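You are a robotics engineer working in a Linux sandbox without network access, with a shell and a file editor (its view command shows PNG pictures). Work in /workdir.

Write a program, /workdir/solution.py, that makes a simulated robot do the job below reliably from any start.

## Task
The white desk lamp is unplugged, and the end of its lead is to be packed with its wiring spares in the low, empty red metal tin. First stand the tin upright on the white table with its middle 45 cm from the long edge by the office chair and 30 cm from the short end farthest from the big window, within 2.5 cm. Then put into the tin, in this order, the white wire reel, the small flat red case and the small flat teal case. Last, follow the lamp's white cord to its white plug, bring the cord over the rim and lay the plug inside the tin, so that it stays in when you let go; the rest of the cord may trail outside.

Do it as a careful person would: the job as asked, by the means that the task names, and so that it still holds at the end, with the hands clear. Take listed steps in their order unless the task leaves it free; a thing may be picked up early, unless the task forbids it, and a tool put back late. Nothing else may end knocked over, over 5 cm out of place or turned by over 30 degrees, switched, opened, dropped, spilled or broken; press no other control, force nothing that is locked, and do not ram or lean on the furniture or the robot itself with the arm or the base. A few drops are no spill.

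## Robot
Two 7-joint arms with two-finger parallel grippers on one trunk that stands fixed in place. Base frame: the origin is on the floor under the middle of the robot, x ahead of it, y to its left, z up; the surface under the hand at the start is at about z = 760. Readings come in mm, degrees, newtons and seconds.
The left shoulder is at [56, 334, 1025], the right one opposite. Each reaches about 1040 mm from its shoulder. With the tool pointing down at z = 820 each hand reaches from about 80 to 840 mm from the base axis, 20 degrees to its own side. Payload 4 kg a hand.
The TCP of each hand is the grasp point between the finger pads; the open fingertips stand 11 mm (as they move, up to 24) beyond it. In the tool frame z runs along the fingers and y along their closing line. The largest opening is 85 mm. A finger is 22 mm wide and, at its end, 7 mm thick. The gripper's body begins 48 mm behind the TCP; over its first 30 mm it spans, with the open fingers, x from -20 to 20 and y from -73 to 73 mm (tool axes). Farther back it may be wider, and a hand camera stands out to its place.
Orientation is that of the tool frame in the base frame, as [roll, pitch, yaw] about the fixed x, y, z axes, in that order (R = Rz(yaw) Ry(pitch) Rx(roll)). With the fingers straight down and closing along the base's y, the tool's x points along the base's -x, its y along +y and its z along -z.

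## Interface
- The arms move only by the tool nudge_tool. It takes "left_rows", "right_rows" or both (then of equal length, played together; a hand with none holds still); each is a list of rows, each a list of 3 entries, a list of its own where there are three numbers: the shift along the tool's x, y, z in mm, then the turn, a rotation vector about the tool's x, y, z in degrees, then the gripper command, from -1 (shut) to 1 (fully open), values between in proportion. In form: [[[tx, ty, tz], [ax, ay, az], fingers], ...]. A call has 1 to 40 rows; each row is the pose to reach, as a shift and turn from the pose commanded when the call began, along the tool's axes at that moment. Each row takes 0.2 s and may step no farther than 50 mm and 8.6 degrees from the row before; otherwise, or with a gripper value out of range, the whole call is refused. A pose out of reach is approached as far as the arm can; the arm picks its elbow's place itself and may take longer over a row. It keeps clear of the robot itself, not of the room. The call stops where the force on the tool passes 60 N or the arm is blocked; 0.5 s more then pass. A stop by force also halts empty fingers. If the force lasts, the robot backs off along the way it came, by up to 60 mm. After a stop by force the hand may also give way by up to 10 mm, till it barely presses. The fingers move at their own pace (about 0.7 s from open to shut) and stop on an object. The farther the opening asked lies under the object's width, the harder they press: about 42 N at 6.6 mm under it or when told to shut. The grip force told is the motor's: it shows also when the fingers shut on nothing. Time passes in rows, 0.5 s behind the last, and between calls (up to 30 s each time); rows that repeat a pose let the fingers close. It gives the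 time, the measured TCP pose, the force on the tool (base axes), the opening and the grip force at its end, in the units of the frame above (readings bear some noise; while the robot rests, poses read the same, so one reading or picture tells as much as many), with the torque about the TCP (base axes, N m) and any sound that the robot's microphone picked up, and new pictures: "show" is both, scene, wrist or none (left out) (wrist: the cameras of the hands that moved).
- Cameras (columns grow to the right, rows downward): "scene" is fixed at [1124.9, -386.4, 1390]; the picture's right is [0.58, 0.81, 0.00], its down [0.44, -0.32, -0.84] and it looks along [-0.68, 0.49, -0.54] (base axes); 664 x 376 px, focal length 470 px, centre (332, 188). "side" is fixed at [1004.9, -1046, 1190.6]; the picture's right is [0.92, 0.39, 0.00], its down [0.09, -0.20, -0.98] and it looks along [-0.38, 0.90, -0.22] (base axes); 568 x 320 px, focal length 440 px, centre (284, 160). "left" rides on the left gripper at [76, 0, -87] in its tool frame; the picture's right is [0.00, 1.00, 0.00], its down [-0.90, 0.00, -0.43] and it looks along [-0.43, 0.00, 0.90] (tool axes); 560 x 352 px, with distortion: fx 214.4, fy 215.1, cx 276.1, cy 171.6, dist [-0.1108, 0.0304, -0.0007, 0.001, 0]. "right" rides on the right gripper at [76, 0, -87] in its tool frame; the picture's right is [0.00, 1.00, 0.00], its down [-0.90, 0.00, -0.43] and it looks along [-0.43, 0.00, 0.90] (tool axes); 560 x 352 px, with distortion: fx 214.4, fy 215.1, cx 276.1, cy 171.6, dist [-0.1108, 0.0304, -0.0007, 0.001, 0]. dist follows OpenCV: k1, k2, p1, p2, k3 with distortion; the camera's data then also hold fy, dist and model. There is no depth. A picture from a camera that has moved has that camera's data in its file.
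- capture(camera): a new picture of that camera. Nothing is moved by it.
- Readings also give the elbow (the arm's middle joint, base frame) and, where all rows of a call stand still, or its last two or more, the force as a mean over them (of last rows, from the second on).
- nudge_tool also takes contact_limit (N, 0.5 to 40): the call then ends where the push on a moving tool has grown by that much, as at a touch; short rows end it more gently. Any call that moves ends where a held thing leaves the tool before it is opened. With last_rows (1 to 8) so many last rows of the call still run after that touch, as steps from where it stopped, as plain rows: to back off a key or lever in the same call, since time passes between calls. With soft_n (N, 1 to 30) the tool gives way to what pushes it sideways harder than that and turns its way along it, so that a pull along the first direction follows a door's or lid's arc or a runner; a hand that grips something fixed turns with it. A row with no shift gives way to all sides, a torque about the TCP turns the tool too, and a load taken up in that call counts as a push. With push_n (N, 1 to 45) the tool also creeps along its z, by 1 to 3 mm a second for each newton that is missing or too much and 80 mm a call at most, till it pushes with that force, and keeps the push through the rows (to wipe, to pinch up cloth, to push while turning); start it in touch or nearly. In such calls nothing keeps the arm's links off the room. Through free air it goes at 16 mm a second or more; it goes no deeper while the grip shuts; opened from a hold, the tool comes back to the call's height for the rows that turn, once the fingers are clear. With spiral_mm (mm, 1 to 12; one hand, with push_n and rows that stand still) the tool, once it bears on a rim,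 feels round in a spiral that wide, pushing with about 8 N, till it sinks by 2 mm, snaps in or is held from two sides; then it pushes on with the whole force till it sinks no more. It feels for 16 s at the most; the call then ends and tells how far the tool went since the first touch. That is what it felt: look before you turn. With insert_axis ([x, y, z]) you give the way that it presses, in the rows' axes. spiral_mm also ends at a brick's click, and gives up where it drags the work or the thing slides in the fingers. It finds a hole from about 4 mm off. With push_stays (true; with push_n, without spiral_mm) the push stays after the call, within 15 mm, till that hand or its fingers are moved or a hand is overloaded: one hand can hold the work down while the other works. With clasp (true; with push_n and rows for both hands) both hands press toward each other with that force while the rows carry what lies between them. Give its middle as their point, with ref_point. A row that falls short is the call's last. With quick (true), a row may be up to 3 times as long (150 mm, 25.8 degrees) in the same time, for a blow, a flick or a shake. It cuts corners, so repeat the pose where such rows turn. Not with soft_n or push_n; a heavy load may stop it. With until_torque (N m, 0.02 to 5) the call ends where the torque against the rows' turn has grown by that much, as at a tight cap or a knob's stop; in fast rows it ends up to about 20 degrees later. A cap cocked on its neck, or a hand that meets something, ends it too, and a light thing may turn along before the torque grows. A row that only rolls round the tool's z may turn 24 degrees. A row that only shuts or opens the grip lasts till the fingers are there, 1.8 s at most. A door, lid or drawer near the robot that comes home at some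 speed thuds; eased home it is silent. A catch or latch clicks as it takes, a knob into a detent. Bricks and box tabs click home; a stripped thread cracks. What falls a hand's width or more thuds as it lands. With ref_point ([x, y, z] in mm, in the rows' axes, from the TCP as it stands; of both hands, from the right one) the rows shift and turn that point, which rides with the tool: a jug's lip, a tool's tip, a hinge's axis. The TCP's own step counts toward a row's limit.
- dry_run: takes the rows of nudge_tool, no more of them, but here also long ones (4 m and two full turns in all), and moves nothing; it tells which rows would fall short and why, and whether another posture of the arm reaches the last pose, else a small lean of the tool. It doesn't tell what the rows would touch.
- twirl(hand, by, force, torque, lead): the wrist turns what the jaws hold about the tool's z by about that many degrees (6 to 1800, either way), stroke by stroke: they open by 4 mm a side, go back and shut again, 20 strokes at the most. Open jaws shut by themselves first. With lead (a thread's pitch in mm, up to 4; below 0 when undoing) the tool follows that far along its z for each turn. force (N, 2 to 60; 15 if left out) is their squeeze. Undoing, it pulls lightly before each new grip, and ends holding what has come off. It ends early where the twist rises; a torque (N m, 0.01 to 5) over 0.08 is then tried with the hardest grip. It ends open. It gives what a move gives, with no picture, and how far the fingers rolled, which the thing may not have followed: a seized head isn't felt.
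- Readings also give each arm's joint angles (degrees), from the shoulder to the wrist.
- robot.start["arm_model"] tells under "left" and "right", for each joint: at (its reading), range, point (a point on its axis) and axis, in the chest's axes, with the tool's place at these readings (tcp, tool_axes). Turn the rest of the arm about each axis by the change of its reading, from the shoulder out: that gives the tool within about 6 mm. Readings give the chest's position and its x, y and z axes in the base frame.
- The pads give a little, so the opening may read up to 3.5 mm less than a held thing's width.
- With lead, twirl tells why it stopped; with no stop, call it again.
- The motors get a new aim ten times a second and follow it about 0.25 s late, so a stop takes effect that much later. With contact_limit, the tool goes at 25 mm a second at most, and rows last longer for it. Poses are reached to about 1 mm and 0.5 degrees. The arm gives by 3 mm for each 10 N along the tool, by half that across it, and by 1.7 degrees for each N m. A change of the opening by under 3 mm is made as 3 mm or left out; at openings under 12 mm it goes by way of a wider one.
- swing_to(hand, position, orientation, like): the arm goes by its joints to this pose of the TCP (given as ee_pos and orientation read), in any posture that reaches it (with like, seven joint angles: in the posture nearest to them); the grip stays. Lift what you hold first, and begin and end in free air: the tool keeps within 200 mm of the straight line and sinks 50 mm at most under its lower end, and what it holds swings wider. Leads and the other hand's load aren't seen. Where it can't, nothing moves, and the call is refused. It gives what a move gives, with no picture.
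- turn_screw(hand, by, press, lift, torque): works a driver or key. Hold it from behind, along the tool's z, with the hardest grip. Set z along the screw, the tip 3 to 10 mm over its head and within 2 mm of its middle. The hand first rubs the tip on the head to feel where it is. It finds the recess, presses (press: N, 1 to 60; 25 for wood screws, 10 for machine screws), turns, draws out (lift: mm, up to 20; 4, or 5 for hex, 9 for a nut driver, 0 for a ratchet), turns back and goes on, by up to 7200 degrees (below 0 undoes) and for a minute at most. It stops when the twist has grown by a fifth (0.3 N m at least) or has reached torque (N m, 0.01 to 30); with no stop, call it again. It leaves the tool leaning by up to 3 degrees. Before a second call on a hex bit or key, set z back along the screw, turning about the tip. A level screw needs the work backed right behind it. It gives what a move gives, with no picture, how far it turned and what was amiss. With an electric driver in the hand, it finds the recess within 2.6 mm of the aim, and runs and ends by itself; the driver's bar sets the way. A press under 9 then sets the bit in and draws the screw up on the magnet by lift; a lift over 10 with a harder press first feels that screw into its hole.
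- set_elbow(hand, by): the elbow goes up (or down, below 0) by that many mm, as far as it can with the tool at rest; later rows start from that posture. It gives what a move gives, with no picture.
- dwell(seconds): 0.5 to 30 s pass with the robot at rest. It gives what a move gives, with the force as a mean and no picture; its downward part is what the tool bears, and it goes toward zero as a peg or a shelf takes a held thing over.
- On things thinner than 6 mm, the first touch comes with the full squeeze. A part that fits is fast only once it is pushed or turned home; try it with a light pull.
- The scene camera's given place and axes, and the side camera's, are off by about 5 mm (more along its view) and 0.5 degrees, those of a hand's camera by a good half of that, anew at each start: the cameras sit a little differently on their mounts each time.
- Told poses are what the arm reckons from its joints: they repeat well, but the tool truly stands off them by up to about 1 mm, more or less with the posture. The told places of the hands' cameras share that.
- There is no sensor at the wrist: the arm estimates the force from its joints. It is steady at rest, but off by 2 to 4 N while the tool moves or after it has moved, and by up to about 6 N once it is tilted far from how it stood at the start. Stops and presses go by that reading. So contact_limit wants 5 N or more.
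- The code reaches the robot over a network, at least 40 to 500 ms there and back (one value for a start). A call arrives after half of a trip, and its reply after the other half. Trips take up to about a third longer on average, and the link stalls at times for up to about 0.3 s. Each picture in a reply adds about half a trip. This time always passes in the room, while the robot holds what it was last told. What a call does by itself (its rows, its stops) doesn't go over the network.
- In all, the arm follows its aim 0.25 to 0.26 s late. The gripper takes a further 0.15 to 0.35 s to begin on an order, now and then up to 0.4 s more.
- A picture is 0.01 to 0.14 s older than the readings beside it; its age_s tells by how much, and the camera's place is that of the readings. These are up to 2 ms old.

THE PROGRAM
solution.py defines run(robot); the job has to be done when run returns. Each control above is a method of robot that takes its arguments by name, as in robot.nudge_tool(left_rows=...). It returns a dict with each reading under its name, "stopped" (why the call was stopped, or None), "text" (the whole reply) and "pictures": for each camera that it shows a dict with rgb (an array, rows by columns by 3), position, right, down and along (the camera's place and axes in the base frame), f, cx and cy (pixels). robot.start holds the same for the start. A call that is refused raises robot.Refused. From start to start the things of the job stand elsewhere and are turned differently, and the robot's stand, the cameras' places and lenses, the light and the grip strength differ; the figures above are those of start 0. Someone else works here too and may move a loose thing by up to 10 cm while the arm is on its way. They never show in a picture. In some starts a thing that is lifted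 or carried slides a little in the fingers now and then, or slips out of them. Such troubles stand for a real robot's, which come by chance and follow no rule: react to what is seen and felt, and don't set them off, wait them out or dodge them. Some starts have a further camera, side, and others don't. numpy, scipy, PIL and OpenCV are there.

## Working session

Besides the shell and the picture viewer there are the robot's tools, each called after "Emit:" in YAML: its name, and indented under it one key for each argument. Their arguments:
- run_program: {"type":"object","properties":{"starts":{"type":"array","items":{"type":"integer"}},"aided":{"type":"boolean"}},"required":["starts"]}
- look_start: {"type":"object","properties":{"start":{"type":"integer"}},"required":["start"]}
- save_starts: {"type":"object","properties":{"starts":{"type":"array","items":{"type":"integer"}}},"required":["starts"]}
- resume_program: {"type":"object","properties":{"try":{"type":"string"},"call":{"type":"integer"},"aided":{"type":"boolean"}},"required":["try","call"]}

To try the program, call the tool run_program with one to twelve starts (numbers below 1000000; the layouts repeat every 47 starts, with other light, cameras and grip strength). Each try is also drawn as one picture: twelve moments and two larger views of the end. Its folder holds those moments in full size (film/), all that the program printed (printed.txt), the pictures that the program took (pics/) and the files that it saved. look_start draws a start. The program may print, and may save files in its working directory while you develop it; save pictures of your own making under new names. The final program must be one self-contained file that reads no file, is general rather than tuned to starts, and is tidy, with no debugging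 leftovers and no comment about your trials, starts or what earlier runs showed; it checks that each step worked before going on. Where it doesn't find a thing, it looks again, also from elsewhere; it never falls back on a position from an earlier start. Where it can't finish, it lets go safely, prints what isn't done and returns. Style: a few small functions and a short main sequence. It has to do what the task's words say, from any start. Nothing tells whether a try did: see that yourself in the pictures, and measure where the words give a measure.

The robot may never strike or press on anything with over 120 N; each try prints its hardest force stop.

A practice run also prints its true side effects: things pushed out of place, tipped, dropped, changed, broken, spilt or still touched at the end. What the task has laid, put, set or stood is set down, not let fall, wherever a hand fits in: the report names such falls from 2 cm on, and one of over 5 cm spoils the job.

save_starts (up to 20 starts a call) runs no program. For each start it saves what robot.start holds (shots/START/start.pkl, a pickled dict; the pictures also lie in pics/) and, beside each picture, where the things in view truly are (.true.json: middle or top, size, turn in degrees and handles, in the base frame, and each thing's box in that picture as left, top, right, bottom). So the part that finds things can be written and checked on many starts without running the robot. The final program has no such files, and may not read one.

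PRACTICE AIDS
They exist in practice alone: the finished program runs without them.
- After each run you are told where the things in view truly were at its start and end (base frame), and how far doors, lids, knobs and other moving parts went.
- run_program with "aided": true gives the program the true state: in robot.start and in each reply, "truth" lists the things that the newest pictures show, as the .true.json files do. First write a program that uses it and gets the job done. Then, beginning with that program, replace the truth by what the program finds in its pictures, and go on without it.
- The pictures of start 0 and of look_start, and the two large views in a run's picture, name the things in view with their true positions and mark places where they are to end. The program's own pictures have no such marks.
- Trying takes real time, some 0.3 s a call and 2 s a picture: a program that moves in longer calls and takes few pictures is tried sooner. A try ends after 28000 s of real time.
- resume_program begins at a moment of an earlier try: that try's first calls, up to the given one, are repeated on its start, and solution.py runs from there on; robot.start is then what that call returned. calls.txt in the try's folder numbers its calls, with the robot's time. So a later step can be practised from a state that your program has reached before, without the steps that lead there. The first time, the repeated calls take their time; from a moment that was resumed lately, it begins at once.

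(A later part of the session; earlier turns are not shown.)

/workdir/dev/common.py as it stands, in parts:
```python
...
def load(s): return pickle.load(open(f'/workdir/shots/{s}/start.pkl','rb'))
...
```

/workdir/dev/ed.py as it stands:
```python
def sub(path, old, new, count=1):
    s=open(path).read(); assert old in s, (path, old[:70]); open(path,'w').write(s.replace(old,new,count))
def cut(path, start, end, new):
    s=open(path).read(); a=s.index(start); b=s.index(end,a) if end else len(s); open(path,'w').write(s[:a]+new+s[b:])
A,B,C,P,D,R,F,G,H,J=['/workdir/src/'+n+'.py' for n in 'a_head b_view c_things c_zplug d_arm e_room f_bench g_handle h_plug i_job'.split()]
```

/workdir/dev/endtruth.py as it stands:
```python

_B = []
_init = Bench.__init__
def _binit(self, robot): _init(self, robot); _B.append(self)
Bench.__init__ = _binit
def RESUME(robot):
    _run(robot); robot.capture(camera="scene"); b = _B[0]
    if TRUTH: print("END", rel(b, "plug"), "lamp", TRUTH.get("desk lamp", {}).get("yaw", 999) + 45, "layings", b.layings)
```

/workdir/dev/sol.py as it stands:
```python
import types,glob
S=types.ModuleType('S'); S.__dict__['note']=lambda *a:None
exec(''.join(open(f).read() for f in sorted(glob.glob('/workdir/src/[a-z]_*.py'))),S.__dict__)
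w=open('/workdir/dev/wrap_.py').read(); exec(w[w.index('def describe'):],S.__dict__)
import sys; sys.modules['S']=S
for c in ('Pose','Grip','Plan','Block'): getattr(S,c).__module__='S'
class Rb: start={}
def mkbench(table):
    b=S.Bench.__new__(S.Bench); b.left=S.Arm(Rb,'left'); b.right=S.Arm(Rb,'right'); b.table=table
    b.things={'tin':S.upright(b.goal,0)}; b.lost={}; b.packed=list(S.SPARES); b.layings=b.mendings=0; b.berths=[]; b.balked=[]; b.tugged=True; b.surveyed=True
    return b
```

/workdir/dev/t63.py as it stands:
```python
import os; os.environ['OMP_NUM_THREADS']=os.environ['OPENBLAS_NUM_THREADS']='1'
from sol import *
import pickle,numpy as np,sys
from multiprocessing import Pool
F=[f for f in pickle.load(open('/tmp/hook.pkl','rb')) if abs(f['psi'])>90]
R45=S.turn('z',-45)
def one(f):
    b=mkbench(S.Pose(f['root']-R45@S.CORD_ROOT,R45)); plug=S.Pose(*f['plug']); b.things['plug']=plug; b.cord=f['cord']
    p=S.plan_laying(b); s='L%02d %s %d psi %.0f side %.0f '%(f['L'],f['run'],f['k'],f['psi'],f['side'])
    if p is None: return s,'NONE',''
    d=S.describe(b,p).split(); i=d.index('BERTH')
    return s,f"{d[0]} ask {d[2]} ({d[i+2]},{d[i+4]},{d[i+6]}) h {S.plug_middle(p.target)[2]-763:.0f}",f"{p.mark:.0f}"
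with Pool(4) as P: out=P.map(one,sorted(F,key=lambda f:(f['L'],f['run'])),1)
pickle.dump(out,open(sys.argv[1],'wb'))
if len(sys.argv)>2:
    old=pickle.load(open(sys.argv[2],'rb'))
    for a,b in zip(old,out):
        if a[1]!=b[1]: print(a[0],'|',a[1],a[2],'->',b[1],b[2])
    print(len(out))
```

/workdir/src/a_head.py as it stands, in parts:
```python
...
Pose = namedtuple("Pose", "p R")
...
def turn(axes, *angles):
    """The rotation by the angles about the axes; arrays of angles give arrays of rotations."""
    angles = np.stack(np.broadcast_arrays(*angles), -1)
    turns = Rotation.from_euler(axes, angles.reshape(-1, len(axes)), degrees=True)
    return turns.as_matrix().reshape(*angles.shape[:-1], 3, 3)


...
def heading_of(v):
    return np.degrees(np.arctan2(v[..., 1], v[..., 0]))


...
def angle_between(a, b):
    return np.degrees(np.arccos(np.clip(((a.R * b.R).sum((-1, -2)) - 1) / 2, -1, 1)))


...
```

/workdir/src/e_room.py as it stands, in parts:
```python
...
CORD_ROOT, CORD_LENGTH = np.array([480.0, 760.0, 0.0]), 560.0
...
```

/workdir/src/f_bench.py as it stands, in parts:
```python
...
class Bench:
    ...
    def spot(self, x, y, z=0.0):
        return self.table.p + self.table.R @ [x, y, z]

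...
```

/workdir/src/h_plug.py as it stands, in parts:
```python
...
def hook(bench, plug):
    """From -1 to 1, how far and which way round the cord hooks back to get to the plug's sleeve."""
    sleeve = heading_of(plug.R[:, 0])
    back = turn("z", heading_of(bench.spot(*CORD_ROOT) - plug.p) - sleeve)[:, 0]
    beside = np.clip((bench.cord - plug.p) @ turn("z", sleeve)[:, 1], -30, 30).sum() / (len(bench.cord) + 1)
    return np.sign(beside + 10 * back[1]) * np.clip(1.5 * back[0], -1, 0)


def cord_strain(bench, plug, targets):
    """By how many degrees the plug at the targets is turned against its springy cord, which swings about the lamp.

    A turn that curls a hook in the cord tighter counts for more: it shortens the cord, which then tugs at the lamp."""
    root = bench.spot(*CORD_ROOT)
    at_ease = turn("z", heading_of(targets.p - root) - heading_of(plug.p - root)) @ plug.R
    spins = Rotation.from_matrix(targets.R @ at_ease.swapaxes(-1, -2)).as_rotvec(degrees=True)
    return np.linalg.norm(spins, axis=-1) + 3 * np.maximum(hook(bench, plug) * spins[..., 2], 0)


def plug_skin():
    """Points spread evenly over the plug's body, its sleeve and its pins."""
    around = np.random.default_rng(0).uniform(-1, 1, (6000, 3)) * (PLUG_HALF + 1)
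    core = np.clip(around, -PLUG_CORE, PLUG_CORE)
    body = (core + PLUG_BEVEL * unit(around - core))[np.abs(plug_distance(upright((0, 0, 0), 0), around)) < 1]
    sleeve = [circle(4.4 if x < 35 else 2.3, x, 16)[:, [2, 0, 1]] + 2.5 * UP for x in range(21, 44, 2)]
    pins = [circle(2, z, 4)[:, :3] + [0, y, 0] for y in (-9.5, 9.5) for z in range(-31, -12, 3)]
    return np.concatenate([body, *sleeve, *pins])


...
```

```bash
cd /workdir/dev; python t62.py | cut -c1-130
```

```text
L01 038_236 1 end (165, 15, 30) span 297 psi 177 side -24 -> 98 lamp 0>0 h 59
L01 042_377 1 end (165, 0, 15) span 295 psi -178 side -27 -> 98 lamp 0>0 h 56
L01 052_706 1 side (0, 15, 0) span 291 psi 164 side -15 -> -67 lamp 0>0 h 54
L03 038_238 2 side (30, 30, 15) span 326 psi -59 side 44 -> -34 lamp 0>19 h 57
L07 035_148 1 side (-90, 30, 0) span 285 psi -172 side -9 -> -157 lamp 0>28 h 51
L07 036_195 1 side (180, 15, 0) span 285 psi -173 side -8 -> 113 lamp 0>63 h OUT
L07 037_242 1 face (-120, 15, 90) span 295 psi -178 side -20 -> 173 lamp 0>19 h 66
L07 042_383 1 face (-15, 30, 90) span 294 psi -177 side -24 -> -82 lamp 0>0 h 78
L07 045_430 1 face (-15, 30, 90) span 293 psi -178 side -22 -> -82 lamp 0>0 h 75
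L07 045_477 1 face (-15, 30, 90) span 291 psi -165 side -29 -> -82 lamp 0>0 h 77
L07 045_524 1 face (0, 30, 90) span 290 psi -179 side -19 -> -67 lamp 0>0 h 67
L07 056_759 1 face (0, 30, 90) span 292 psi 176 side -19 -> -68 lamp 0>0 h 54
L08 054_760 1 slee (75, 45, 0) span 300 psi 2 side 41 -> 9 lamp 0>15 h 49
L10 042_386 1 side (0, 15, 0) span 304 psi -88 side -3 -> -64 lamp 9>40 h 60
L10 045_433 1 side (0, 15, 0) span 320 psi -43 side -3 -> -65 lamp 0>18 h 52
L10 045_480 1 side (0, 15, 0) span 312 psi -45 side 3 -> -64 lamp 0>16 h 61
L13 037_201 1 slee (-105, 75, 75) span 326 psi -121 side 5 -> -169 lamp 0>12 h 54
L13 052_718 1 slee (0, 30, 30) span 316 psi -85 side -6 -> -65 lamp 1>30 h OUT
L13 052_718 2 side (75, 45, 0) span 407 psi -156 side -28 -> 11 lamp 30>30 h 58
L13 056_765 1 side (-15, 15, 0) span 322 psi -134 side 7 -> -78 lamp 7>21 h 48
L14 038_249 1 side (0, 30, 15) span 317 psi -80 side 50 -> -67 lamp 0>18 h 49
L14 052_719 1 side (0, 60, 0) span 316 psi -86 side 45 -> -68 lamp 0>9 h 64
L14 056_766 1 side (0, 30, 0) span 312 psi -85 side 39 -> -69 lamp 0>10 h 59
L15 038_250 1 side (0, 15, 0) span 335 psi -119 side 10 -> -69 lamp 0>0 h 53
L15 054_767 1 side (0, 15, 0) span 333 psi -120 side 11 -> -69 lamp 0>0 h 50
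L20 036_161 1 face (0, 30, 90) span 323 psi 157 side -35 -> -64 lamp 0>0 h 63
L20 039_302 1 end (150, 15, 30) span 313 psi 164 side -34 -> 85 lamp 0>0 h 61
L20 052_725 1 face (0, 30, 90) span 316 psi 159 side -34 -> -64 lamp 0>0 h 68
L20 056_772 1 end (150, 15, 30) span 316 psi 161 side -27 -> 85 lamp 0>0 h 62
L21 055_773 1 side (180, 30, 0) span 297 psi 120 side -27 -> 116 lamp 0>19 h 54
L22 036_163 1 side (180, 0, 0) span 327 psi 122 side -25 -> 118 lamp 0>3 h 57
L22 052_727 1 side (180, 0, 0) span 326 psi 122 side -23 -> 119 lamp 0>1 h 50
L23 036_164 1 side (180, 15, 0) span 302 psi 173 side -62 -> 121 lamp 0>0 h 53
L23 055_775 1 side (180, 15, 0) span 298 psi 176 side -61 -> 122 lamp 0>0 h 53
L24 036_165 1 side (-15, 15, 15) span 347 psi -126 side 49 -> -75 lamp 0>0 h 52
L24 041_353 1 side (180, 0, 0) span 291 psi 161 side 23 -> 118 lamp 2>21 h 61
L24 041_400 1 side (180, 0, 0) span 288 psi 154 side 23 -> 119 lamp 4>23 h 62
L24 041_447 1 side (180, 0, 0) span 291 psi 153 side 25 -> 119 lamp 2>21 h 61
L24 041_494 1 side (180, 0, 0) span 292 psi 166 side 20 -> 119 lamp 0>20 h 60
L24 042_353 1 side (0, 75, -135) span 329 psi 148 side 29 -> -61 lamp 16>16 h 69
L24 042_400 1 side (180, 30, 0) span 315 psi 144 side 14 -> 119 lamp 13>32 h 53
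L24 042_447 1 slee (-30, 30, -45) span 321 psi 173 side 16 -> -90 lamp 10>10 h 61
L24 042_494 1 side (180, 0, 0) span 325 psi 178 side 24 -> 119 lamp 10>24 h 57
L24 045_588 1 face (-15, 30, -75) span 318 psi 169 side 18 -> -75 lamp 13>13 h 60
L24 045_635 1 side (180, 0, 0) span 324 psi 176 side 23 -> 119 lamp 11>23 h 61
L24 045_682 2 end (120, 15, -60) span 346 psi 152 side 20 -> 60 lamp 21>21 h 60
L24 056_776 1 side (180, 15, 0) span 309 psi 174 side 13 -> 119 lamp 12>40 h 53
L27 036_168 1 side (180, 15, 0) span 312 psi 107 side -9 -> 118 lamp 0>19 h 54
L27 045_403 1 side (180, 15, 0) span 314 psi 101 side -10 -> 118 lamp 0>14 h OUT
L29 036_170 1 side (180, 15, 0) span 320 psi -142 side -3 -> 121 lamp 4>19 h 55
L29 037_217 1 slee (-75, 60, 0) span 323 psi -139 side 5 -> -133 lamp 0>12 h 57
L29 045_405 1 slee (-75, 45, 0) span 332 psi -131 side 2 -> -134 lamp 11>16 h 55
L29 055_781 1 slee (-15, 15, 0) span 311 psi -132 side 4 -> -74 lamp 0>14 h OUT
L30 038_265 2 slee (-117, 89, 63) span 307 psi -96 side -4 -> 180 lamp 0>13 h 51
L30 052_735 1 slee (-75, 45, 0) span 322 psi -118 side 10 -> -139 lamp 0>14 h 58
L31 037_219 1 side (0, 15, 0) span 316 psi -58 side 4 -> -61 lamp 0>16 h 60
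L31 052_736 1 side (0, 15, 0) span 305 psi -72 side -5 -> -62 lamp 0>15 h 61
L32 055_784 1 side (0, 0, 0) span 297 psi -79 side -5 -> -68 lamp 1>12 h 66
L34 055_786 1 side (0, 30, 15) span 310 psi -80 side 42 -> -65 lamp 0>11 h 50
L39 056_791 1 end (165, 0, 60) span 316 psi 140 side -19 -> 98 lamp 0>0 h 61
L39 056_791 2 slee (90, 15, 15) span 326 psi 131 side -27 -> 21 lamp 0>0 h 52
L43 056_795 1 end (150, 15, 30) span 305 psi 153 side -29 -> 85 lamp 0>0 h 62
L43 056_795 2 end (90, 15, 15) span 331 psi 134 side -25 -> 25 lamp 0>0 h 60
L45 055_797 1 slee (-90, 45, 0) span 280 psi -128 side 1 -> -153 lamp 0>15 h 53
L46 055_798 1 side (0, 15, 0) span 299 psi -48 side -7 -> -64 lamp 0>21 h OUT
```

```bash
cd /workdir/dev; python - <<'E'
from ed import *
cut(H,'def cord_strain(','def plug_skin(','''def cord_strain(bench, plug, targets):
    """By how many degrees the plug at the targets is turned against its springy cord, which swings about the lamp.

    Curling a hook in the cord past half a turn counts for more: it shortens the cord, which then tugs at the lamp."""
    root = bench.spot(*CORD_ROOT)
    at_ease = turn("z", heading_of(targets.p - root) - heading_of(plug.p - root)) @ plug.R
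    away, aside, _ = (turn("z", -heading_of(targets.p - root)) @ targets.R)[..., 0].T
    curl = np.maximum(hook(bench, plug) * aside, 0) * np.clip(3 * away + 1, 0, 1)
    return angle_between(Pose(plug.p, at_ease), targets) + 150 * curl


''')
E
grep -n "def cut" -A8 ed.py; sed -n '/^def hook/,/^def plug_skin/p' ../src/h_plug.py; sed -n '/^def cord_strain/,/^def plug_skin/p' bak/src_052/h_plug.py; cat sol.py | head -30
```

```text
3:def cut(path, start, end, new):
4-    s=open(path).read(); a=s.index(start); b=s.index(end,a) if end else len(s); open(path,'w').write(s[:a]+new+s[b:])
5-A,B,C,P,D,R,F,G,H,J=['/workdir/src/'+n+'.py' for n in 'a_head b_view c_things c_zplug d_arm e_room f_bench g_handle h_plug i_job'.split()]
def hook(bench, plug):
    """From -1 to 1, how far and which way round the cord hooks back to get to the plug's sleeve."""
    sleeve = heading_of(plug.R[:, 0])
    back = turn("z", heading_of(bench.spot(*CORD_ROOT) - plug.p) - sleeve)[:, 0]
    beside = np.clip((bench.cord - plug.p) @ turn("z", sleeve)[:, 1], -30, 30).sum() / (len(bench.cord) + 1)
    return np.sign(beside + 10 * back[1]) * np.clip(1.5 * back[0], -1, 0)


def cord_strain(bench, plug, targets):
    """By how many degrees the plug at the targets is turned against its springy cord, which swings about the lamp.

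    Curling a hook in the cord past half a turn counts for more: it shortens the cord, which then tugs at the lamp."""
    root = bench.spot(*CORD_ROOT)
    at_ease = turn("z", heading_of(targets.p - root) - heading_of(plug.p - root)) @ plug.R
    away, aside, _ = (turn("z", -heading_of(targets.p - root)) @ targets.R)[..., 0].T
    curl = np.maximum(hook(bench, plug) * aside, 0) * np.clip(3 * away + 1, 0, 1)
    return angle_between(Pose(plug.p, at_ease), targets) + 150 * curl


def plug_skin():
def cord_strain(bench, plug, targets):
    """By how many degrees the plug at the targets is turned against its springy cord, which swings about the lamp."""
    root = bench.spot(*CORD_ROOT)
    swing = heading_of(targets.p - root) - heading_of(plug.p - root)
    return angle_between(Pose(None, turn("z", swing) @ plug.R), targets)


def plug_skin():
import types,glob
S=types.ModuleType('S'); S.__dict__['note']=lambda *a:None
exec(''.join(open(f).read() for f in sorted(glob.glob('/workdir/src/[a-z]_*.py'))),S.__dict__)
w=open('/workdir/dev/wrap_.py').read(); exec(w[w.index('def describe'):],S.__dict__)
import sys; sys.modules['S']=S
for c in ('Pose','Grip','Plan','Block'): getattr(S,c).__module__='S'
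class Rb: start={}
def mkbench(table):
    b=S.Bench.__new__(S.Bench); b.left=S.Arm(Rb,'left'); b.right=S.Arm(Rb,'right'); b.table=table
    b.things={'tin':S.upright(b.goal,0)}; b.lost={}; b.packed=list(S.SPARES); b.layings=b.mendings=0; b.berths=[]; b.balked=[]; b.tugged=True; b.surveyed=True
    return b
```

```bash
cd /workdir/dev; python - <<'E'
from ed import *
sub(H,'np.clip(3 * away + 1, 0, 1)','np.clip(4 * away, 0, 1)')
sub(H,'Pose(plug.p, at_ease)','Pose(None, at_ease)')
E
time python t63.py /tmp/p2.pkl /tmp/p0.pkl
```

```text
L24 041_353 1 psi 161 side 23  | side ask 0 (180,0,0) h 52 -26 -> side ask 0 (150,-0,-15) h 52 -33
L24 041_400 1 psi 154 side 23  | side ask 0 (180,0,0) h 52 -25 -> side ask 0 (150,-0,-15) h 52 -32
L24 041_447 1 psi 153 side 25  | side ask 0 (180,0,0) h 52 -25 -> side ask 0 (150,-0,-15) h 52 -32
L24 041_494 1 psi 166 side 20  | side ask 0 (180,0,0) h 52 -26 -> side ask 0 (150,-0,-15) h 52 -33
L24 042_400 1 psi 144 side 14  | side ask 25 (180,30,0) h 50 -37 -> side ask 25 (150,15,-0) h 58 -49
L24 042_494 1 psi 178 side 24  | side ask 0 (180,0,0) h 52 -29 -> side ask 0 (-15,15,0) h 53 -29
L24 045_635 1 psi 176 side 23  | side ask 0 (180,0,0) h 52 -29 -> side ask 0 (-15,15,0) h 53 -30
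L24 056_776 1 psi 174 side 13  | side ask 0 (180,15,-0) h 48 -34 -> side ask 0 (150,0,0) h 56 -52
68
real	2m9.112s
user	4m11.031s
sys	0m2.892s
```

```bash
cd /workdir/dev; cat build.sh; bash build.sh dev/endtruth.py; cat lampt.py
```

```text
#!/bin/bash
cd /workdir
cat src/[a-z]_*.py dev/rec.py dev/wrap_.py "$@" > solution.py && python -c "import ast;ast.parse(open('solution.py').read())" && wc -l solution.py
1631 solution.py
import pickle,sys,glob,numpy as np
for pat in sys.argv[1:]:
  for d in sorted(glob.glob('/workdir/runs/'+pat)):
    L=pickle.load(open(d+'/log.pkl','rb')); c0=None; last=None; s=''
    for n,w,o in L:
        for t in o.get('truth') or []:
            if t['name']=='desk lamp':
                c=np.array(t['centre'][:2]); 
                if c0 is None: c0=c
                v=(round(t['yaw']+45),round(np.linalg.norm(c-c0)))
                if last is None or abs(v[0]-last[0])>2 or abs(v[1]-last[1])>4: s+=f" | {n} {w.split('>')[-2] if 'look_at' not in w else w.split('>')[-3]} {v}" if last else ''; last=v
    print(d[-12:],'L%d'%(int(d.split('start')[1])%47),s)
```

Emit:
run_program:
  starts: [823,870,917,964,1011,1058,1105,1152]
  aided: true

```text
start 823: the program ran to its end; ended at 412 s after 205 calls; force stops 0; side effects: none; picture: runs/057_start823/film.png
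truly, at the start (base frame, mm): scrap tin middle [537.0, 190.0, 790.0], turned 46.0 degrees; art table top top [1153.0, -403.0, 760.0], turned -45.0 degrees; wire reel middle [682.0, -165.0, 770.0], turned 48.0 degrees; clip case middle [450.0, -57.0, 767.0], turned 28.0 degrees; washer case middle [793.0, -45.0, 767.0], turned -151.0 degrees; desk lamp plug middle [1035.0, 521.0, 780.0], turned -135.0 degrees
truly, at the end (base frame, mm): scrap tin middle [838.0, 139.0, 790.0], turned 54.0 degrees; wire reel middle [848.0, 130.0, 774.0], turned 54.0 degrees; clip case middle [848.0, 131.0, 791.0], turned 51.0 degrees; washer case middle [850.0, 128.0, 805.0], turned -131.0 degrees; desk lamp plug middle [839.0, 162.0, 820.0], turned -150.0 degrees
truly, parts that move: desk lamp head turns from 0 (shut) to 70 (open) degrees: -0 at the start, -0 to -0 on the way, -0 at the end; desk lamp switch slides from 0 (shut) to 16 (open) mm: 0 at the start, 0 to 0 on the way, 0 at the end
Trouble in laying the plug into the tin: the plug doesn't lie down in the tin.
Trouble in laying the plug into the tin: the grip on the plug is 0 mm wide.
The tin stands at its place, packed.
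END plug [-17, 16, 60] t45 lamp 12.0 layings 1

start 870: the program ran to its end; ended at 284 s after 168 calls; force stops 0; side effects: none; picture: runs/057_start870/film.png
truly, at the start (base frame, mm): scrap tin middle [537.0, 190.0, 790.0], turned 46.0 degrees; art table top top [1153.0, -403.0, 760.0], turned -45.0 degrees; wire reel middle [682.0, -164.0, 770.0], turned 48.0 degrees; clip case middle [450.0, -57.0, 767.0], turned 28.0 degrees; washer case middle [793.0, -45.0, 767.0], turned -151.0 degrees; desk lamp plug middle [1034.0, 521.0, 780.0], turned -135.0 degrees
truly, at the end (base frame, mm): scrap tin middle [820.0, 141.0, 790.0], turned 44.0 degrees; art table top top [1153.0, -403.0, 760.0], turned -45.0 degrees; wire reel middle [828.0, 130.0, 774.0], turned 43.0 degrees; clip case middle [829.0, 130.0, 791.0], turned 42.0 degrees; washer case middle [831.0, 132.0, 805.0], turned -134.0 degrees; desk lamp plug middle [806.0, 142.0, 817.0], turned -154.0 degrees
truly, parts that move: desk lamp head turns from 0 (shut) to 70 (open) degrees: -0 at the start, -0 to -0 on the way, -0 at the end; desk lamp switch slides from 0 (shut) to 16 (open) mm: 0 at the start, 0 to 0 on the way, 0 at the end
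The tin stands at its place, packed.
END plug [-10, -10, 57] t8 lamp 31.0 layings 1

start 917: the program ran to its end; ended at 391 s after 219 calls; force stops 0; side effects: none; picture: runs/057_start917/film.png
truly, at the start (base frame, mm): scrap tin middle [537.0, 190.0, 790.0], turned 46.0 degrees; wire reel middle [682.0, -164.0, 770.0], turned 48.0 degrees; clip case middle [450.0, -57.0, 767.0], turned 28.0 degrees; washer case middle [793.0, -45.0, 767.0], turned -151.0 degrees; desk lamp plug middle [1034.0, 521.0, 780.0], turned -135.0 degrees
truly, at the end (base frame, mm): scrap tin middle [831.0, 142.0, 790.0], turned 0.0 degrees; wire reel middle [830.0, 129.0, 774.0], turned -2.0 degrees; clip case middle [830.0, 129.0, 791.0], turned -3.0 degrees; washer case middle [829.0, 126.0, 805.0], turned 177.0 degrees; desk lamp plug middle [826.0, 158.0, 816.0], turned -34.0 degrees
truly, parts that move: desk lamp head turns from 0 (shut) to 70 (open) degrees: -0 at the start, -0 to -0 on the way, -0 at the end; desk lamp switch slides from 0 (shut) to 16 (open) mm: 0 at the start, 0 to 0 on the way, 0 at the end
Trouble in laying the plug into the tin: the plug doesn't lie down in the tin.
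Trouble in laying the plug into the tin: the plug doesn't lie down in the tin.
The tin stands at its place, packed.
END plug [-15, 7, 56] t89 lamp 13.0 layings 2

start 964: the program ran to its end; ended at 297 s after 170 calls; force stops 0; side effects: none; picture: runs/057_start964/film.png
truly, at the start (base frame, mm): scrap tin middle [537.0, 190.0, 790.0], turned 46.0 degrees; art table top top [1153.0, -403.0, 760.0], turned -45.0 degrees; wire reel middle [682.0, -165.0, 770.0], turned 48.0 degrees; clip case middle [450.0, -57.0, 767.0], turned 28.0 degrees; washer case middle [793.0, -45.0, 767.0], turned -151.0 degrees; desk lamp plug middle [1035.0, 521.0, 780.0], turned -135.0 degrees
truly, at the end (base frame, mm): scrap tin middle [823.0, 145.0, 790.0], turned 41.0 degrees; art table top top [1153.0, -403.0, 760.0], turned -45.0 degrees; wire reel middle [832.0, 135.0, 774.0], turned 40.0 degrees; clip case middle [831.0, 135.0, 791.0], turned 37.0 degrees; washer case middle [833.0, 132.0, 805.0], turned -141.0 degrees; desk lamp plug middle [817.0, 164.0, 818.0], turned -174.0 degrees
truly, parts that move: desk lamp head turns from 0 (shut) to 70 (open) degrees: -0 at the start, -0 to -0 on the way, -0 at the end; desk lamp switch slides from 0 (shut) to 16 (open) mm: 0 at the start, 0 to 0 on the way, 0 at the end
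The tin stands at its place, packed.
END plug [-18, 8, 58] t19 lamp 14.0 layings 1

start 1011: the program ran to its end; ended at 507 s after 250 calls; force stops 0; side effects: none; picture: runs/057_start1011/film.png
truly, at the start (base frame, mm): scrap tin middle [537.0, 190.0, 790.0], turned 46.0 degrees; art table top top [1153.0, -403.0, 760.0], turned -45.0 degrees; wire reel middle [682.0, -164.0, 770.0], turned 48.0 degrees; clip case middle [450.0, -57.0, 767.0], turned 28.0 degrees; washer case middle [793.0, -45.0, 767.0], turned -151.0 degrees; desk lamp plug middle [1034.0, 521.0, 780.0], turned -135.0 degrees
truly, at the end (base frame, mm): scrap tin middle [806.0, 145.0, 790.0], turned 39.0 degrees; wire reel middle [814.0, 134.0, 774.0], turned 38.0 degrees; clip case middle [814.0, 134.0, 791.0], turned 35.0 degrees; washer case middle [812.0, 134.0, 805.0], turned -141.0 degrees; desk lamp plug middle [784.0, 160.0, 819.0], turned -146.0 degrees
truly, parts that move: desk lamp head turns from 0 (shut) to 70 (open) degrees: -0 at the start, -0 to -0 on the way, -0 at the end; desk lamp switch slides from 0 (shut) to 16 (open) mm: 0 at the start, 0 to 0 on the way, 0 at the end
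Trouble in laying the plug into the tin: the plug doesn't lie down in the tin.
Trouble in laying the plug into the tin: the plug doesn't lie down in the tin.
The tin stands at its place, packed.
END plug [-26, -7, 59] t11 lamp 37.0 layings 3

start 1058: the program ran to its end; ended at 381 s after 211 calls; force stops 0; side effects: none; picture: runs/057_start1058/film.png
truly, at the start (base frame, mm): scrap tin middle [537.0, 190.0, 790.0], turned 46.0 degrees; art table top top [1153.0, -403.0, 760.0], turned -45.0 degrees; wire reel middle [682.0, -165.0, 770.0], turned 48.0 degrees; clip case middle [450.0, -57.0, 767.0], turned 28.0 degrees; washer case middle [793.0, -45.0, 767.0], turned -151.0 degrees; desk lamp plug middle [1035.0, 521.0, 780.0], turned -135.0 degrees
truly, at the end (base frame, mm): scrap tin middle [813.0, 147.0, 790.0], turned 34.0 degrees; wire reel middle [820.0, 135.0, 774.0], turned 32.0 degrees; clip case middle [820.0, 135.0, 791.0], turned 29.0 degrees; washer case middle [821.0, 133.0, 805.0], turned -150.0 degrees; desk lamp plug middle [808.0, 160.0, 816.0], turned 5.0 degrees
truly, parts that move: desk lamp head turns from 0 (shut) to 70 (open) degrees: -0 at the start, -0 to -0 on the way, -0 at the end; desk lamp switch slides from 0 (shut) to 16 (open) mm: 0 at the start, 0 to 0 on the way, 0 at the end
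Trouble in putting the teal case into the tin: the teal case isn't as it was last seen.
Trouble in laying the plug into the tin: the plug doesn't lie down in the tin.
The tin stands at its place, packed.
END plug [-13, 5, 56] t89 lamp 12.0 layings 2

start 1105: the program ran to its end; ended at 400 s after 204 calls; force stops 0; side effects: none; picture: runs/057_start1105/film.png
truly, at the start (base frame, mm): scrap tin middle [537.0, 190.0, 790.0], turned 46.0 degrees; art table top top [1153.0, -403.0, 760.0], turned -45.0 degrees; wire reel middle [682.0, -165.0, 770.0], turned 48.0 degrees; clip case middle [450.0, -57.0, 767.0], turned 28.0 degrees; washer case middle [793.0, -45.0, 767.0], turned -151.0 degrees; desk lamp plug middle [1035.0, 521.0, 780.0], turned -135.0 degrees
truly, at the end (base frame, mm): scrap tin middle [820.0, 146.0, 790.0], turned 39.0 degrees; art table top top [1153.0, -403.0, 760.0], turned -45.0 degrees; wire reel middle [827.0, 134.0, 774.0], turned 38.0 degrees; clip case middle [827.0, 135.0, 791.0], turned 32.0 degrees; washer case middle [829.0, 132.0, 805.0], turned -145.0 degrees; desk lamp plug middle [816.0, 160.0, 815.0], turned 9.0 degrees
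truly, parts that move: desk lamp head turns from 0 (shut) to 70 (open) degrees: -0 at the start, -0 to -0 on the way, -0 at the end; desk lamp switch slides from 0 (shut) to 16 (open) mm: 0 at the start, 0 to 0 on the way, 0 at the end
Trouble in laying the plug into the tin: the plug doesn't lie down in the tin.
The tin stands at its place, packed.
END plug [-13, 6, 55] t89 lamp 11.0 layings 2

start 1152: the program ran to its end; ended at 387 s after 212 calls; force stops 0; side effects: none; picture: runs/057_start1152/film.png
truly, at the start (base frame, mm): scrap tin middle [537.0, 190.0, 790.0], turned 46.0 degrees; art table top top [1153.0, -403.0, 760.0], turned -45.0 degrees; wire reel middle [682.0, -165.0, 770.0], turned 48.0 degrees; clip case middle [450.0, -57.0, 767.0], turned 28.0 degrees; washer case middle [793.0, -45.0, 767.0], turned -151.0 degrees; desk lamp plug middle [1035.0, 521.0, 780.0], turned -135.0 degrees
truly, at the end (base frame, mm): scrap tin middle [824.0, 146.0, 790.0], turned 43.0 degrees; wire reel middle [832.0, 136.0, 774.0], turned 43.0 degrees; clip case middle [832.0, 136.0, 791.0], turned 36.0 degrees; washer case middle [833.0, 134.0, 805.0], turned -145.0 degrees; desk lamp plug middle [823.0, 167.0, 812.0], turned 4.0 degrees
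truly, parts that move: desk lamp head turns from 0 (shut) to 70 (open) degrees: -0 at the start, -0 to -0 on the way, -0 at the end; desk lamp switch slides from 0 (shut) to 16 (open) mm: 0 at the start, 0 to 0 on the way, 0 at the end
Trouble in laying the plug into the tin: the plug doesn't lie down in the tin.
The tin stands at its place, packed.
END plug [-16, 13, 52] t10 lamp 4.0 layings 2
```

```bash
cd /workdir/dev; python lampt.py '057_*'; for d in /workdir/runs/057_*; do echo $d; grep -h -o "BERTH.\{0,40\}" $d/notes.txt $d/printed.txt 2>/dev/null | head -4; done; cat n.sh
```

```text
57_start1011 L24  | 125 inspect_plug (13, 17) | 144 lower_plug (31, 41) | 186 lower_plug (35, 46)
57_start1058 L24  | 128 inspect_plug (12, 15)
57_start1105 L24  | 124 inspect_plug (11, 13)
57_start1152 L24  | 125 inspect_plug (4, 4)
057_start823 L24  | 126 inspect_plug (12, 16)
057_start870 L24  | 128 inspect_plug (16, 20) | 147 lower_plug (31, 40)
057_start917 L24  | 124 inspect_plug (13, 16)
057_start964 L24  | 127 inspect_plug (10, 12) | 150 lower_plug (14, 18)
/workdir/runs/057_start1011
BERTH yaw 135 dip 0 roll 30 tilt 18 lean 0 tw
BERTH yaw -90 dip 60 roll -105 tilt 24 lean -
BERTH yaw 45 dip 30 roll 75 tilt 42 lean 4 tw
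BERTH yaw 180 dip 15 roll -0 tilt 45 lean 0 t
/workdir/runs/057_start1058
BERTH yaw 150 dip 15 roll 30 tilt 44 lean -15
BERTH yaw -15 dip 30 roll -60 tilt 19 lean 17
BERTH yaw 75 dip 60 roll -90 tilt 37 lean 5 t
/workdir/runs/057_start1105
BERTH yaw 150 dip 15 roll 30 tilt 44 lean -15
BERTH yaw -15 dip 30 roll -30 tilt 20 lean 9 
BERTH yaw 75 dip 60 roll -90 tilt 37 lean 5 t
/workdir/runs/057_start1152
BERTH yaw 135 dip 15 roll 15 tilt 36 lean -15
BERTH yaw -15 dip 15 roll 0 tilt 15 lean 0 tw
BERTH yaw -0 dip 15 roll 0 tilt 39 lean 0 twi
/workdir/runs/057_start823
BERTH yaw 150 dip 15 roll 30 tilt 23 lean -15
BERTH yaw 135 dip 30 roll -60 tilt 19 lean -1
BERTH yaw 90 dip 15 roll 0 tilt 27 lean 0 twi
/workdir/runs/057_start870
BERTH yaw 150 dip 15 roll 30 tilt 23 lean -15
BERTH yaw 150 dip 15 roll -0 tilt 33 lean 0 t
/workdir/runs/057_start917
BERTH yaw 150 dip 15 roll 30 tilt 23 lean -15
BERTH yaw -30 dip 75 roll -75 tilt 16 lean 4 
BERTH yaw 45 dip 75 roll -75 tilt 39 lean -1 
/workdir/runs/057_start964
BERTH yaw 135 dip 15 roll 15 tilt 36 lean -15
BERTH yaw 150 dip -0 roll -15 tilt 15 lean -1
#!/bin/bash
# compact notes: n.sh run from to
sed -e 's/_run_module_as_main>_run_code>//; s/_run>//; s/g>//g; s/>follow//; s/; the commanded pose.*//; s/the force on the tool changed by as much as was asked/touch/' /workdir/runs/$1/notes.txt | grep -v ' pic ' | sed -n "${2:-1},${3:-999}p" | cut -c1-215
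```

```bash
cd /workdir/dev; python - <<'E'
from ed import *
sub(H,'np.clip(4 * away, 0, 1)','np.clip(4 * away + 1, 0, 1)')
E
cat fits3.py | head -40; grep -c . /dev/null; python - <<'E'
import pickle
F=pickle.load(open('/workdir/dev/fits3.pkl','rb')); print(len(F), sorted({f['run'][:3] for f in F}))
E
```

```text
import os; os.environ['OMP_NUM_THREADS']=os.environ['OPENBLAS_NUM_THREADS']='1'
from sol import *
import pickle,re,numpy as np
from multiprocessing import Pool
def one(d):
    try: L=open(d+'/notes.txt').read().split('\n'); LOG=pickle.load(open(d+'/log.pkl','rb'))
    except: return []
    P={n:(w,o) for n,w,o in LOG}; out=[]; pics=[]; arm=S.Arm(Rb,'left'); V={}
    rd={}; c=None
    for l in L:
        m=re.match(r'\d+ \S* l t \S+ (\[.*?\]) (\[.*?\]) F .*? w (\S+)',l)
        if m: c={'left_ee_pos':eval(m[1]),'left_orientation':eval(m[2]),'left_grip_width':float(m[3])}
        if re.match(r'\d+ pic',l): rd[int(l.split()[0])]=c
    for n,w,o in LOG:
        if 'left' in o['pictures'] and (n==0 or 'survey' in w or 'inspect' in w) and (n==0 or rd[n]):
            arm.reading=o if n==0 else rd[n]; V[n]=arm.view(o['pictures']['left'])
    k=0; cur=None; last=None
    for i,l in enumerate(L):
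        m=re.match(r"(\d+) pic .*inspect_(plug|tin)",l)
        if m: pics.append((int(m[1]),m[2]))
        m=re.search(r"\) (\w+) askew (\d+) tip (\S+) .*BERTH yaw (-?\d+) dip (-?\d+) roll (-?\d+).*strain (\d+)",l)
        if m: plan=m; last=pics[-3:]
        m=re.match(r"short ([\d.]+) predicted ([\d.]+)",l)
        if m:
            k+=1; mm=re.match(r"(\d+) pic",L[i+1])
            if not mm or len(last)<3: continue
            T={t['name']:t for t in P[int(mm[1])][1].get('truth') or []}
            T0={t['name']:t for n,_ in last for t in P[n][1].get('truth') or []}
            if 'desk lamp plug' not in T or 'scrap tin' not in T or 'desk lamp plug' not in T0: continue
            tin=np.array([*T['scrap tin']['centre'][:2],760.]); b=S.heading_of(tin-S.SHOULDER['left'])-35
            views=[V[n] for n,_ in last if n in V]
            if last[-1][1]=='tin': plug=S.fit_plug_at_tin(views,S.upright([*T0['scrap tin']['centre'][:2],760],b))
            else: plug,_=S.fit_plug(views,np.array(T0['desk lamp plug']['centre'])+[0,0,5])
            if plug is None: continue
            cord=S.cord_points(views,plug)
            cur=dict(run=d.split('/')[-1].replace('start',''),L=int(d.split('start')[1])%47,k=k,grip=plan[1],berth=(int(plan[4]),int(plan[5]),int(plan[6])),strain=int(plan[7]),short=float(m[1]),src=last[-1][1],
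                stop=(np.array(T['desk lamp plug']['centre'])-tin)@S.turn('z',b),plug=tuple(plug),cord=cord,tin=tin,pics=last,pic=int(mm[1]))
        m=re.search(r"in tin:.*plug \[(-?\d+), (-?\d+), (\d+)\] t(\d+)",l)
        if m and cur: cur['end']=[int(x) for x in m.groups()]; out.append(cur); cur=None
    return out
0
181 ['035', '036', '037', '038', '039', '041', '042', '045', '046', '052', '054', '055', '056']
```

```bash
cd /workdir/dev; cp fits3.pkl fits3_bak.pkl; tail -5 fits3.py; cp /tmp/hook.pkl /tmp/hook_old.pkl; time python fits3.py '057_*' | tail -3; python - <<'E'
import pickle
F=pickle.load(open('/workdir/dev/fits3.pkl','rb')); print(len(F), sorted({f['run'][:3] for f in F}))
E
```

```text
        if m and cur: cur['end']=[int(x) for x in m.groups()]; out.append(cur); cur=None
    return out
ds=sorted(sum([glob.glob('/workdir/runs/'+p) for p in sys.argv[1:]],[]))
with Pool(4) as P: R=sum(P.map(one,ds,1),[])
R=pickle.load(open('fits3.pkl','rb'))+R; pickle.dump(R,open('fits3.pkl','wb')); print(len(R))
195
195 ['035', '036', '037', '038', '039', '041', '042', '045', '046', '052', '054', '055', '056', '057']
real	0m20.480s
user	0m37.554s
sys	0m1.296s
```

```bash
cd /workdir/dev; python t62.py | grep 057_ | cut -c1-130; cp ../src/h_plug.py /tmp/h_new.py; cp bak/src_052/h_plug.py ../src/h_plug.py; python t63.py /tmp/p0.pkl; cp /tmp/h_new.py ../src/h_plug.py; python t63.py /tmp/p2.pkl /tmp/p0.pkl
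```

```text
L24 057_1011 1 face (-90, 60, -105) span 318 psi 145 side 30 -> -151 lamp 13>31 h 64
L24 057_1058 1 slee (-15, 30, -60) span 317 psi 177 side 16 -> -76 lamp 12>12 h 61
L24 057_1105 1 slee (-15, 30, -30) span 317 psi 172 side 14 -> -76 lamp 11>11 h 61
L24 057_1152 1 side (-15, 15, 0) span 314 psi -177 side 28 -> -76 lamp 4>4 h OUT
L24 057_823 1 slee (135, 30, -60) span 315 psi 173 side 13 -> 74 lamp 12>12 h 60
L24 057_870 1 side (150, 15, 0) span 320 psi 140 side 23 -> 89 lamp 16>31 h 57
L24 057_917 1 face (-30, 75, -75) span 313 psi 170 side 22 -> -91 lamp 13>13 h 60
L24 057_964 1 side (150, 0, -15) span 327 psi -180 side 28 -> 89 lamp 10>14 h 58
L07 037_242 1 psi -178 side -20  | face ask 0 (-15,30,90) h 62 -46 -> face ask 12 (0,30,90) h 61 -47
L07 042_383 1 psi -177 side -24  | face ask 0 (-15,30,90) h 62 -44 -> face ask 17 (0,30,90) h 61 -46
L07 045_430 1 psi -178 side -22  | face ask 0 (-15,30,90) h 62 -44 -> face ask 12 (0,30,90) h 61 -46
L07 045_477 1 psi -165 side -29  | face ask 0 (-15,30,90) h 62 -49 -> face ask 0 (-120,15,90) h 63 -53
L07 045_524 1 psi -179 side -19  | face ask 0 (-15,30,90) h 62 -46 -> face ask 12 (0,30,90) h 61 -46
L24 041_353 1 psi 161 side 23  | side ask 0 (180,0,0) h 52 -26 -> side ask 0 (90,30,0) h 48 -33
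L24 041_400 1 psi 154 side 23  | side ask 0 (180,0,0) h 52 -25 -> side ask 0 (90,30,0) h 48 -34
L24 041_447 1 psi 153 side 25  | side ask 0 (180,0,0) h 52 -25 -> side ask 0 (135,0,-15) h 52 -33
L24 041_494 1 psi 166 side 20  | side ask 0 (180,0,0) h 52 -26 -> side ask 0 (90,30,0) h 48 -33
L24 042_494 1 psi 178 side 24  | side ask 0 (180,0,0) h 52 -29 -> side ask 0 (-15,15,0) h 53 -29
L24 045_635 1 psi 176 side 23  | side ask 0 (180,0,0) h 52 -29 -> side ask 0 (-15,15,0) h 53 -30
L24 057_1011 1 psi 145 side 30  | side ask 34 (180,15,-0) h 48 -48 -> face ask 0 (-90,60,-105) h 62 -57
L24 057_823 1 psi 173 side 13  | side ask 11 (180,15,-0) h 48 -51 -> sleeve ask 0 (120,30,-60) h 56 -56
L24 057_870 1 psi 140 side 23  | side ask 18 (180,30,0) h 50 -37 -> side ask 29 (120,30,-15) h 56 -55
L24 057_917 1 psi 170 side 22  | side ask 8 (180,15,-0) h 48 -41 -> face ask 0 (-120,60,-90) h 64 -53
76
```

```bash
cd /workdir/dev; cmp /tmp/h_new.py ../src/h_plug.py && echo same; sed -n '/^def hook/,/^def plug_skin/p' ../src/h_plug.py; diff -rq bak/src_052 ../src; bash build.sh dev/endtruth.py
```

```text
same
def hook(bench, plug):
    """From -1 to 1, how far and which way round the cord hooks back to get to the plug's sleeve."""
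    sleeve = heading_of(plug.R[:, 0])
    back = turn("z", heading_of(bench.spot(*CORD_ROOT) - plug.p) - sleeve)[:, 0]
    beside = np.clip((bench.cord - plug.p) @ turn("z", sleeve)[:, 1], -30, 30).sum() / (len(bench.cord) + 1)
    return np.sign(beside + 10 * back[1]) * np.clip(1.5 * back[0], -1, 0)


def cord_strain(bench, plug, targets):
    """By how many degrees the plug at the targets is turned against its springy cord, which swings about the lamp.

    Curling a hook in the cord past half a turn counts for more: it shortens the cord, which then tugs at the lamp."""
    root = bench.spot(*CORD_ROOT)
    at_ease = turn("z", heading_of(targets.p - root) - heading_of(plug.p - root)) @ plug.R
    away, aside, _ = (turn("z", -heading_of(targets.p - root)) @ targets.R)[..., 0].T
    curl = np.maximum(hook(bench, plug) * aside, 0) * np.clip(4 * away + 1, 0, 1)
    return angle_between(Pose(None, at_ease), targets) + 150 * curl


def plug_skin():
Files bak/src_052/h_plug.py and ../src/h_plug.py differ
Files bak/src_052/i_job.py and ../src/i_job.py differ
1631 solution.py
```

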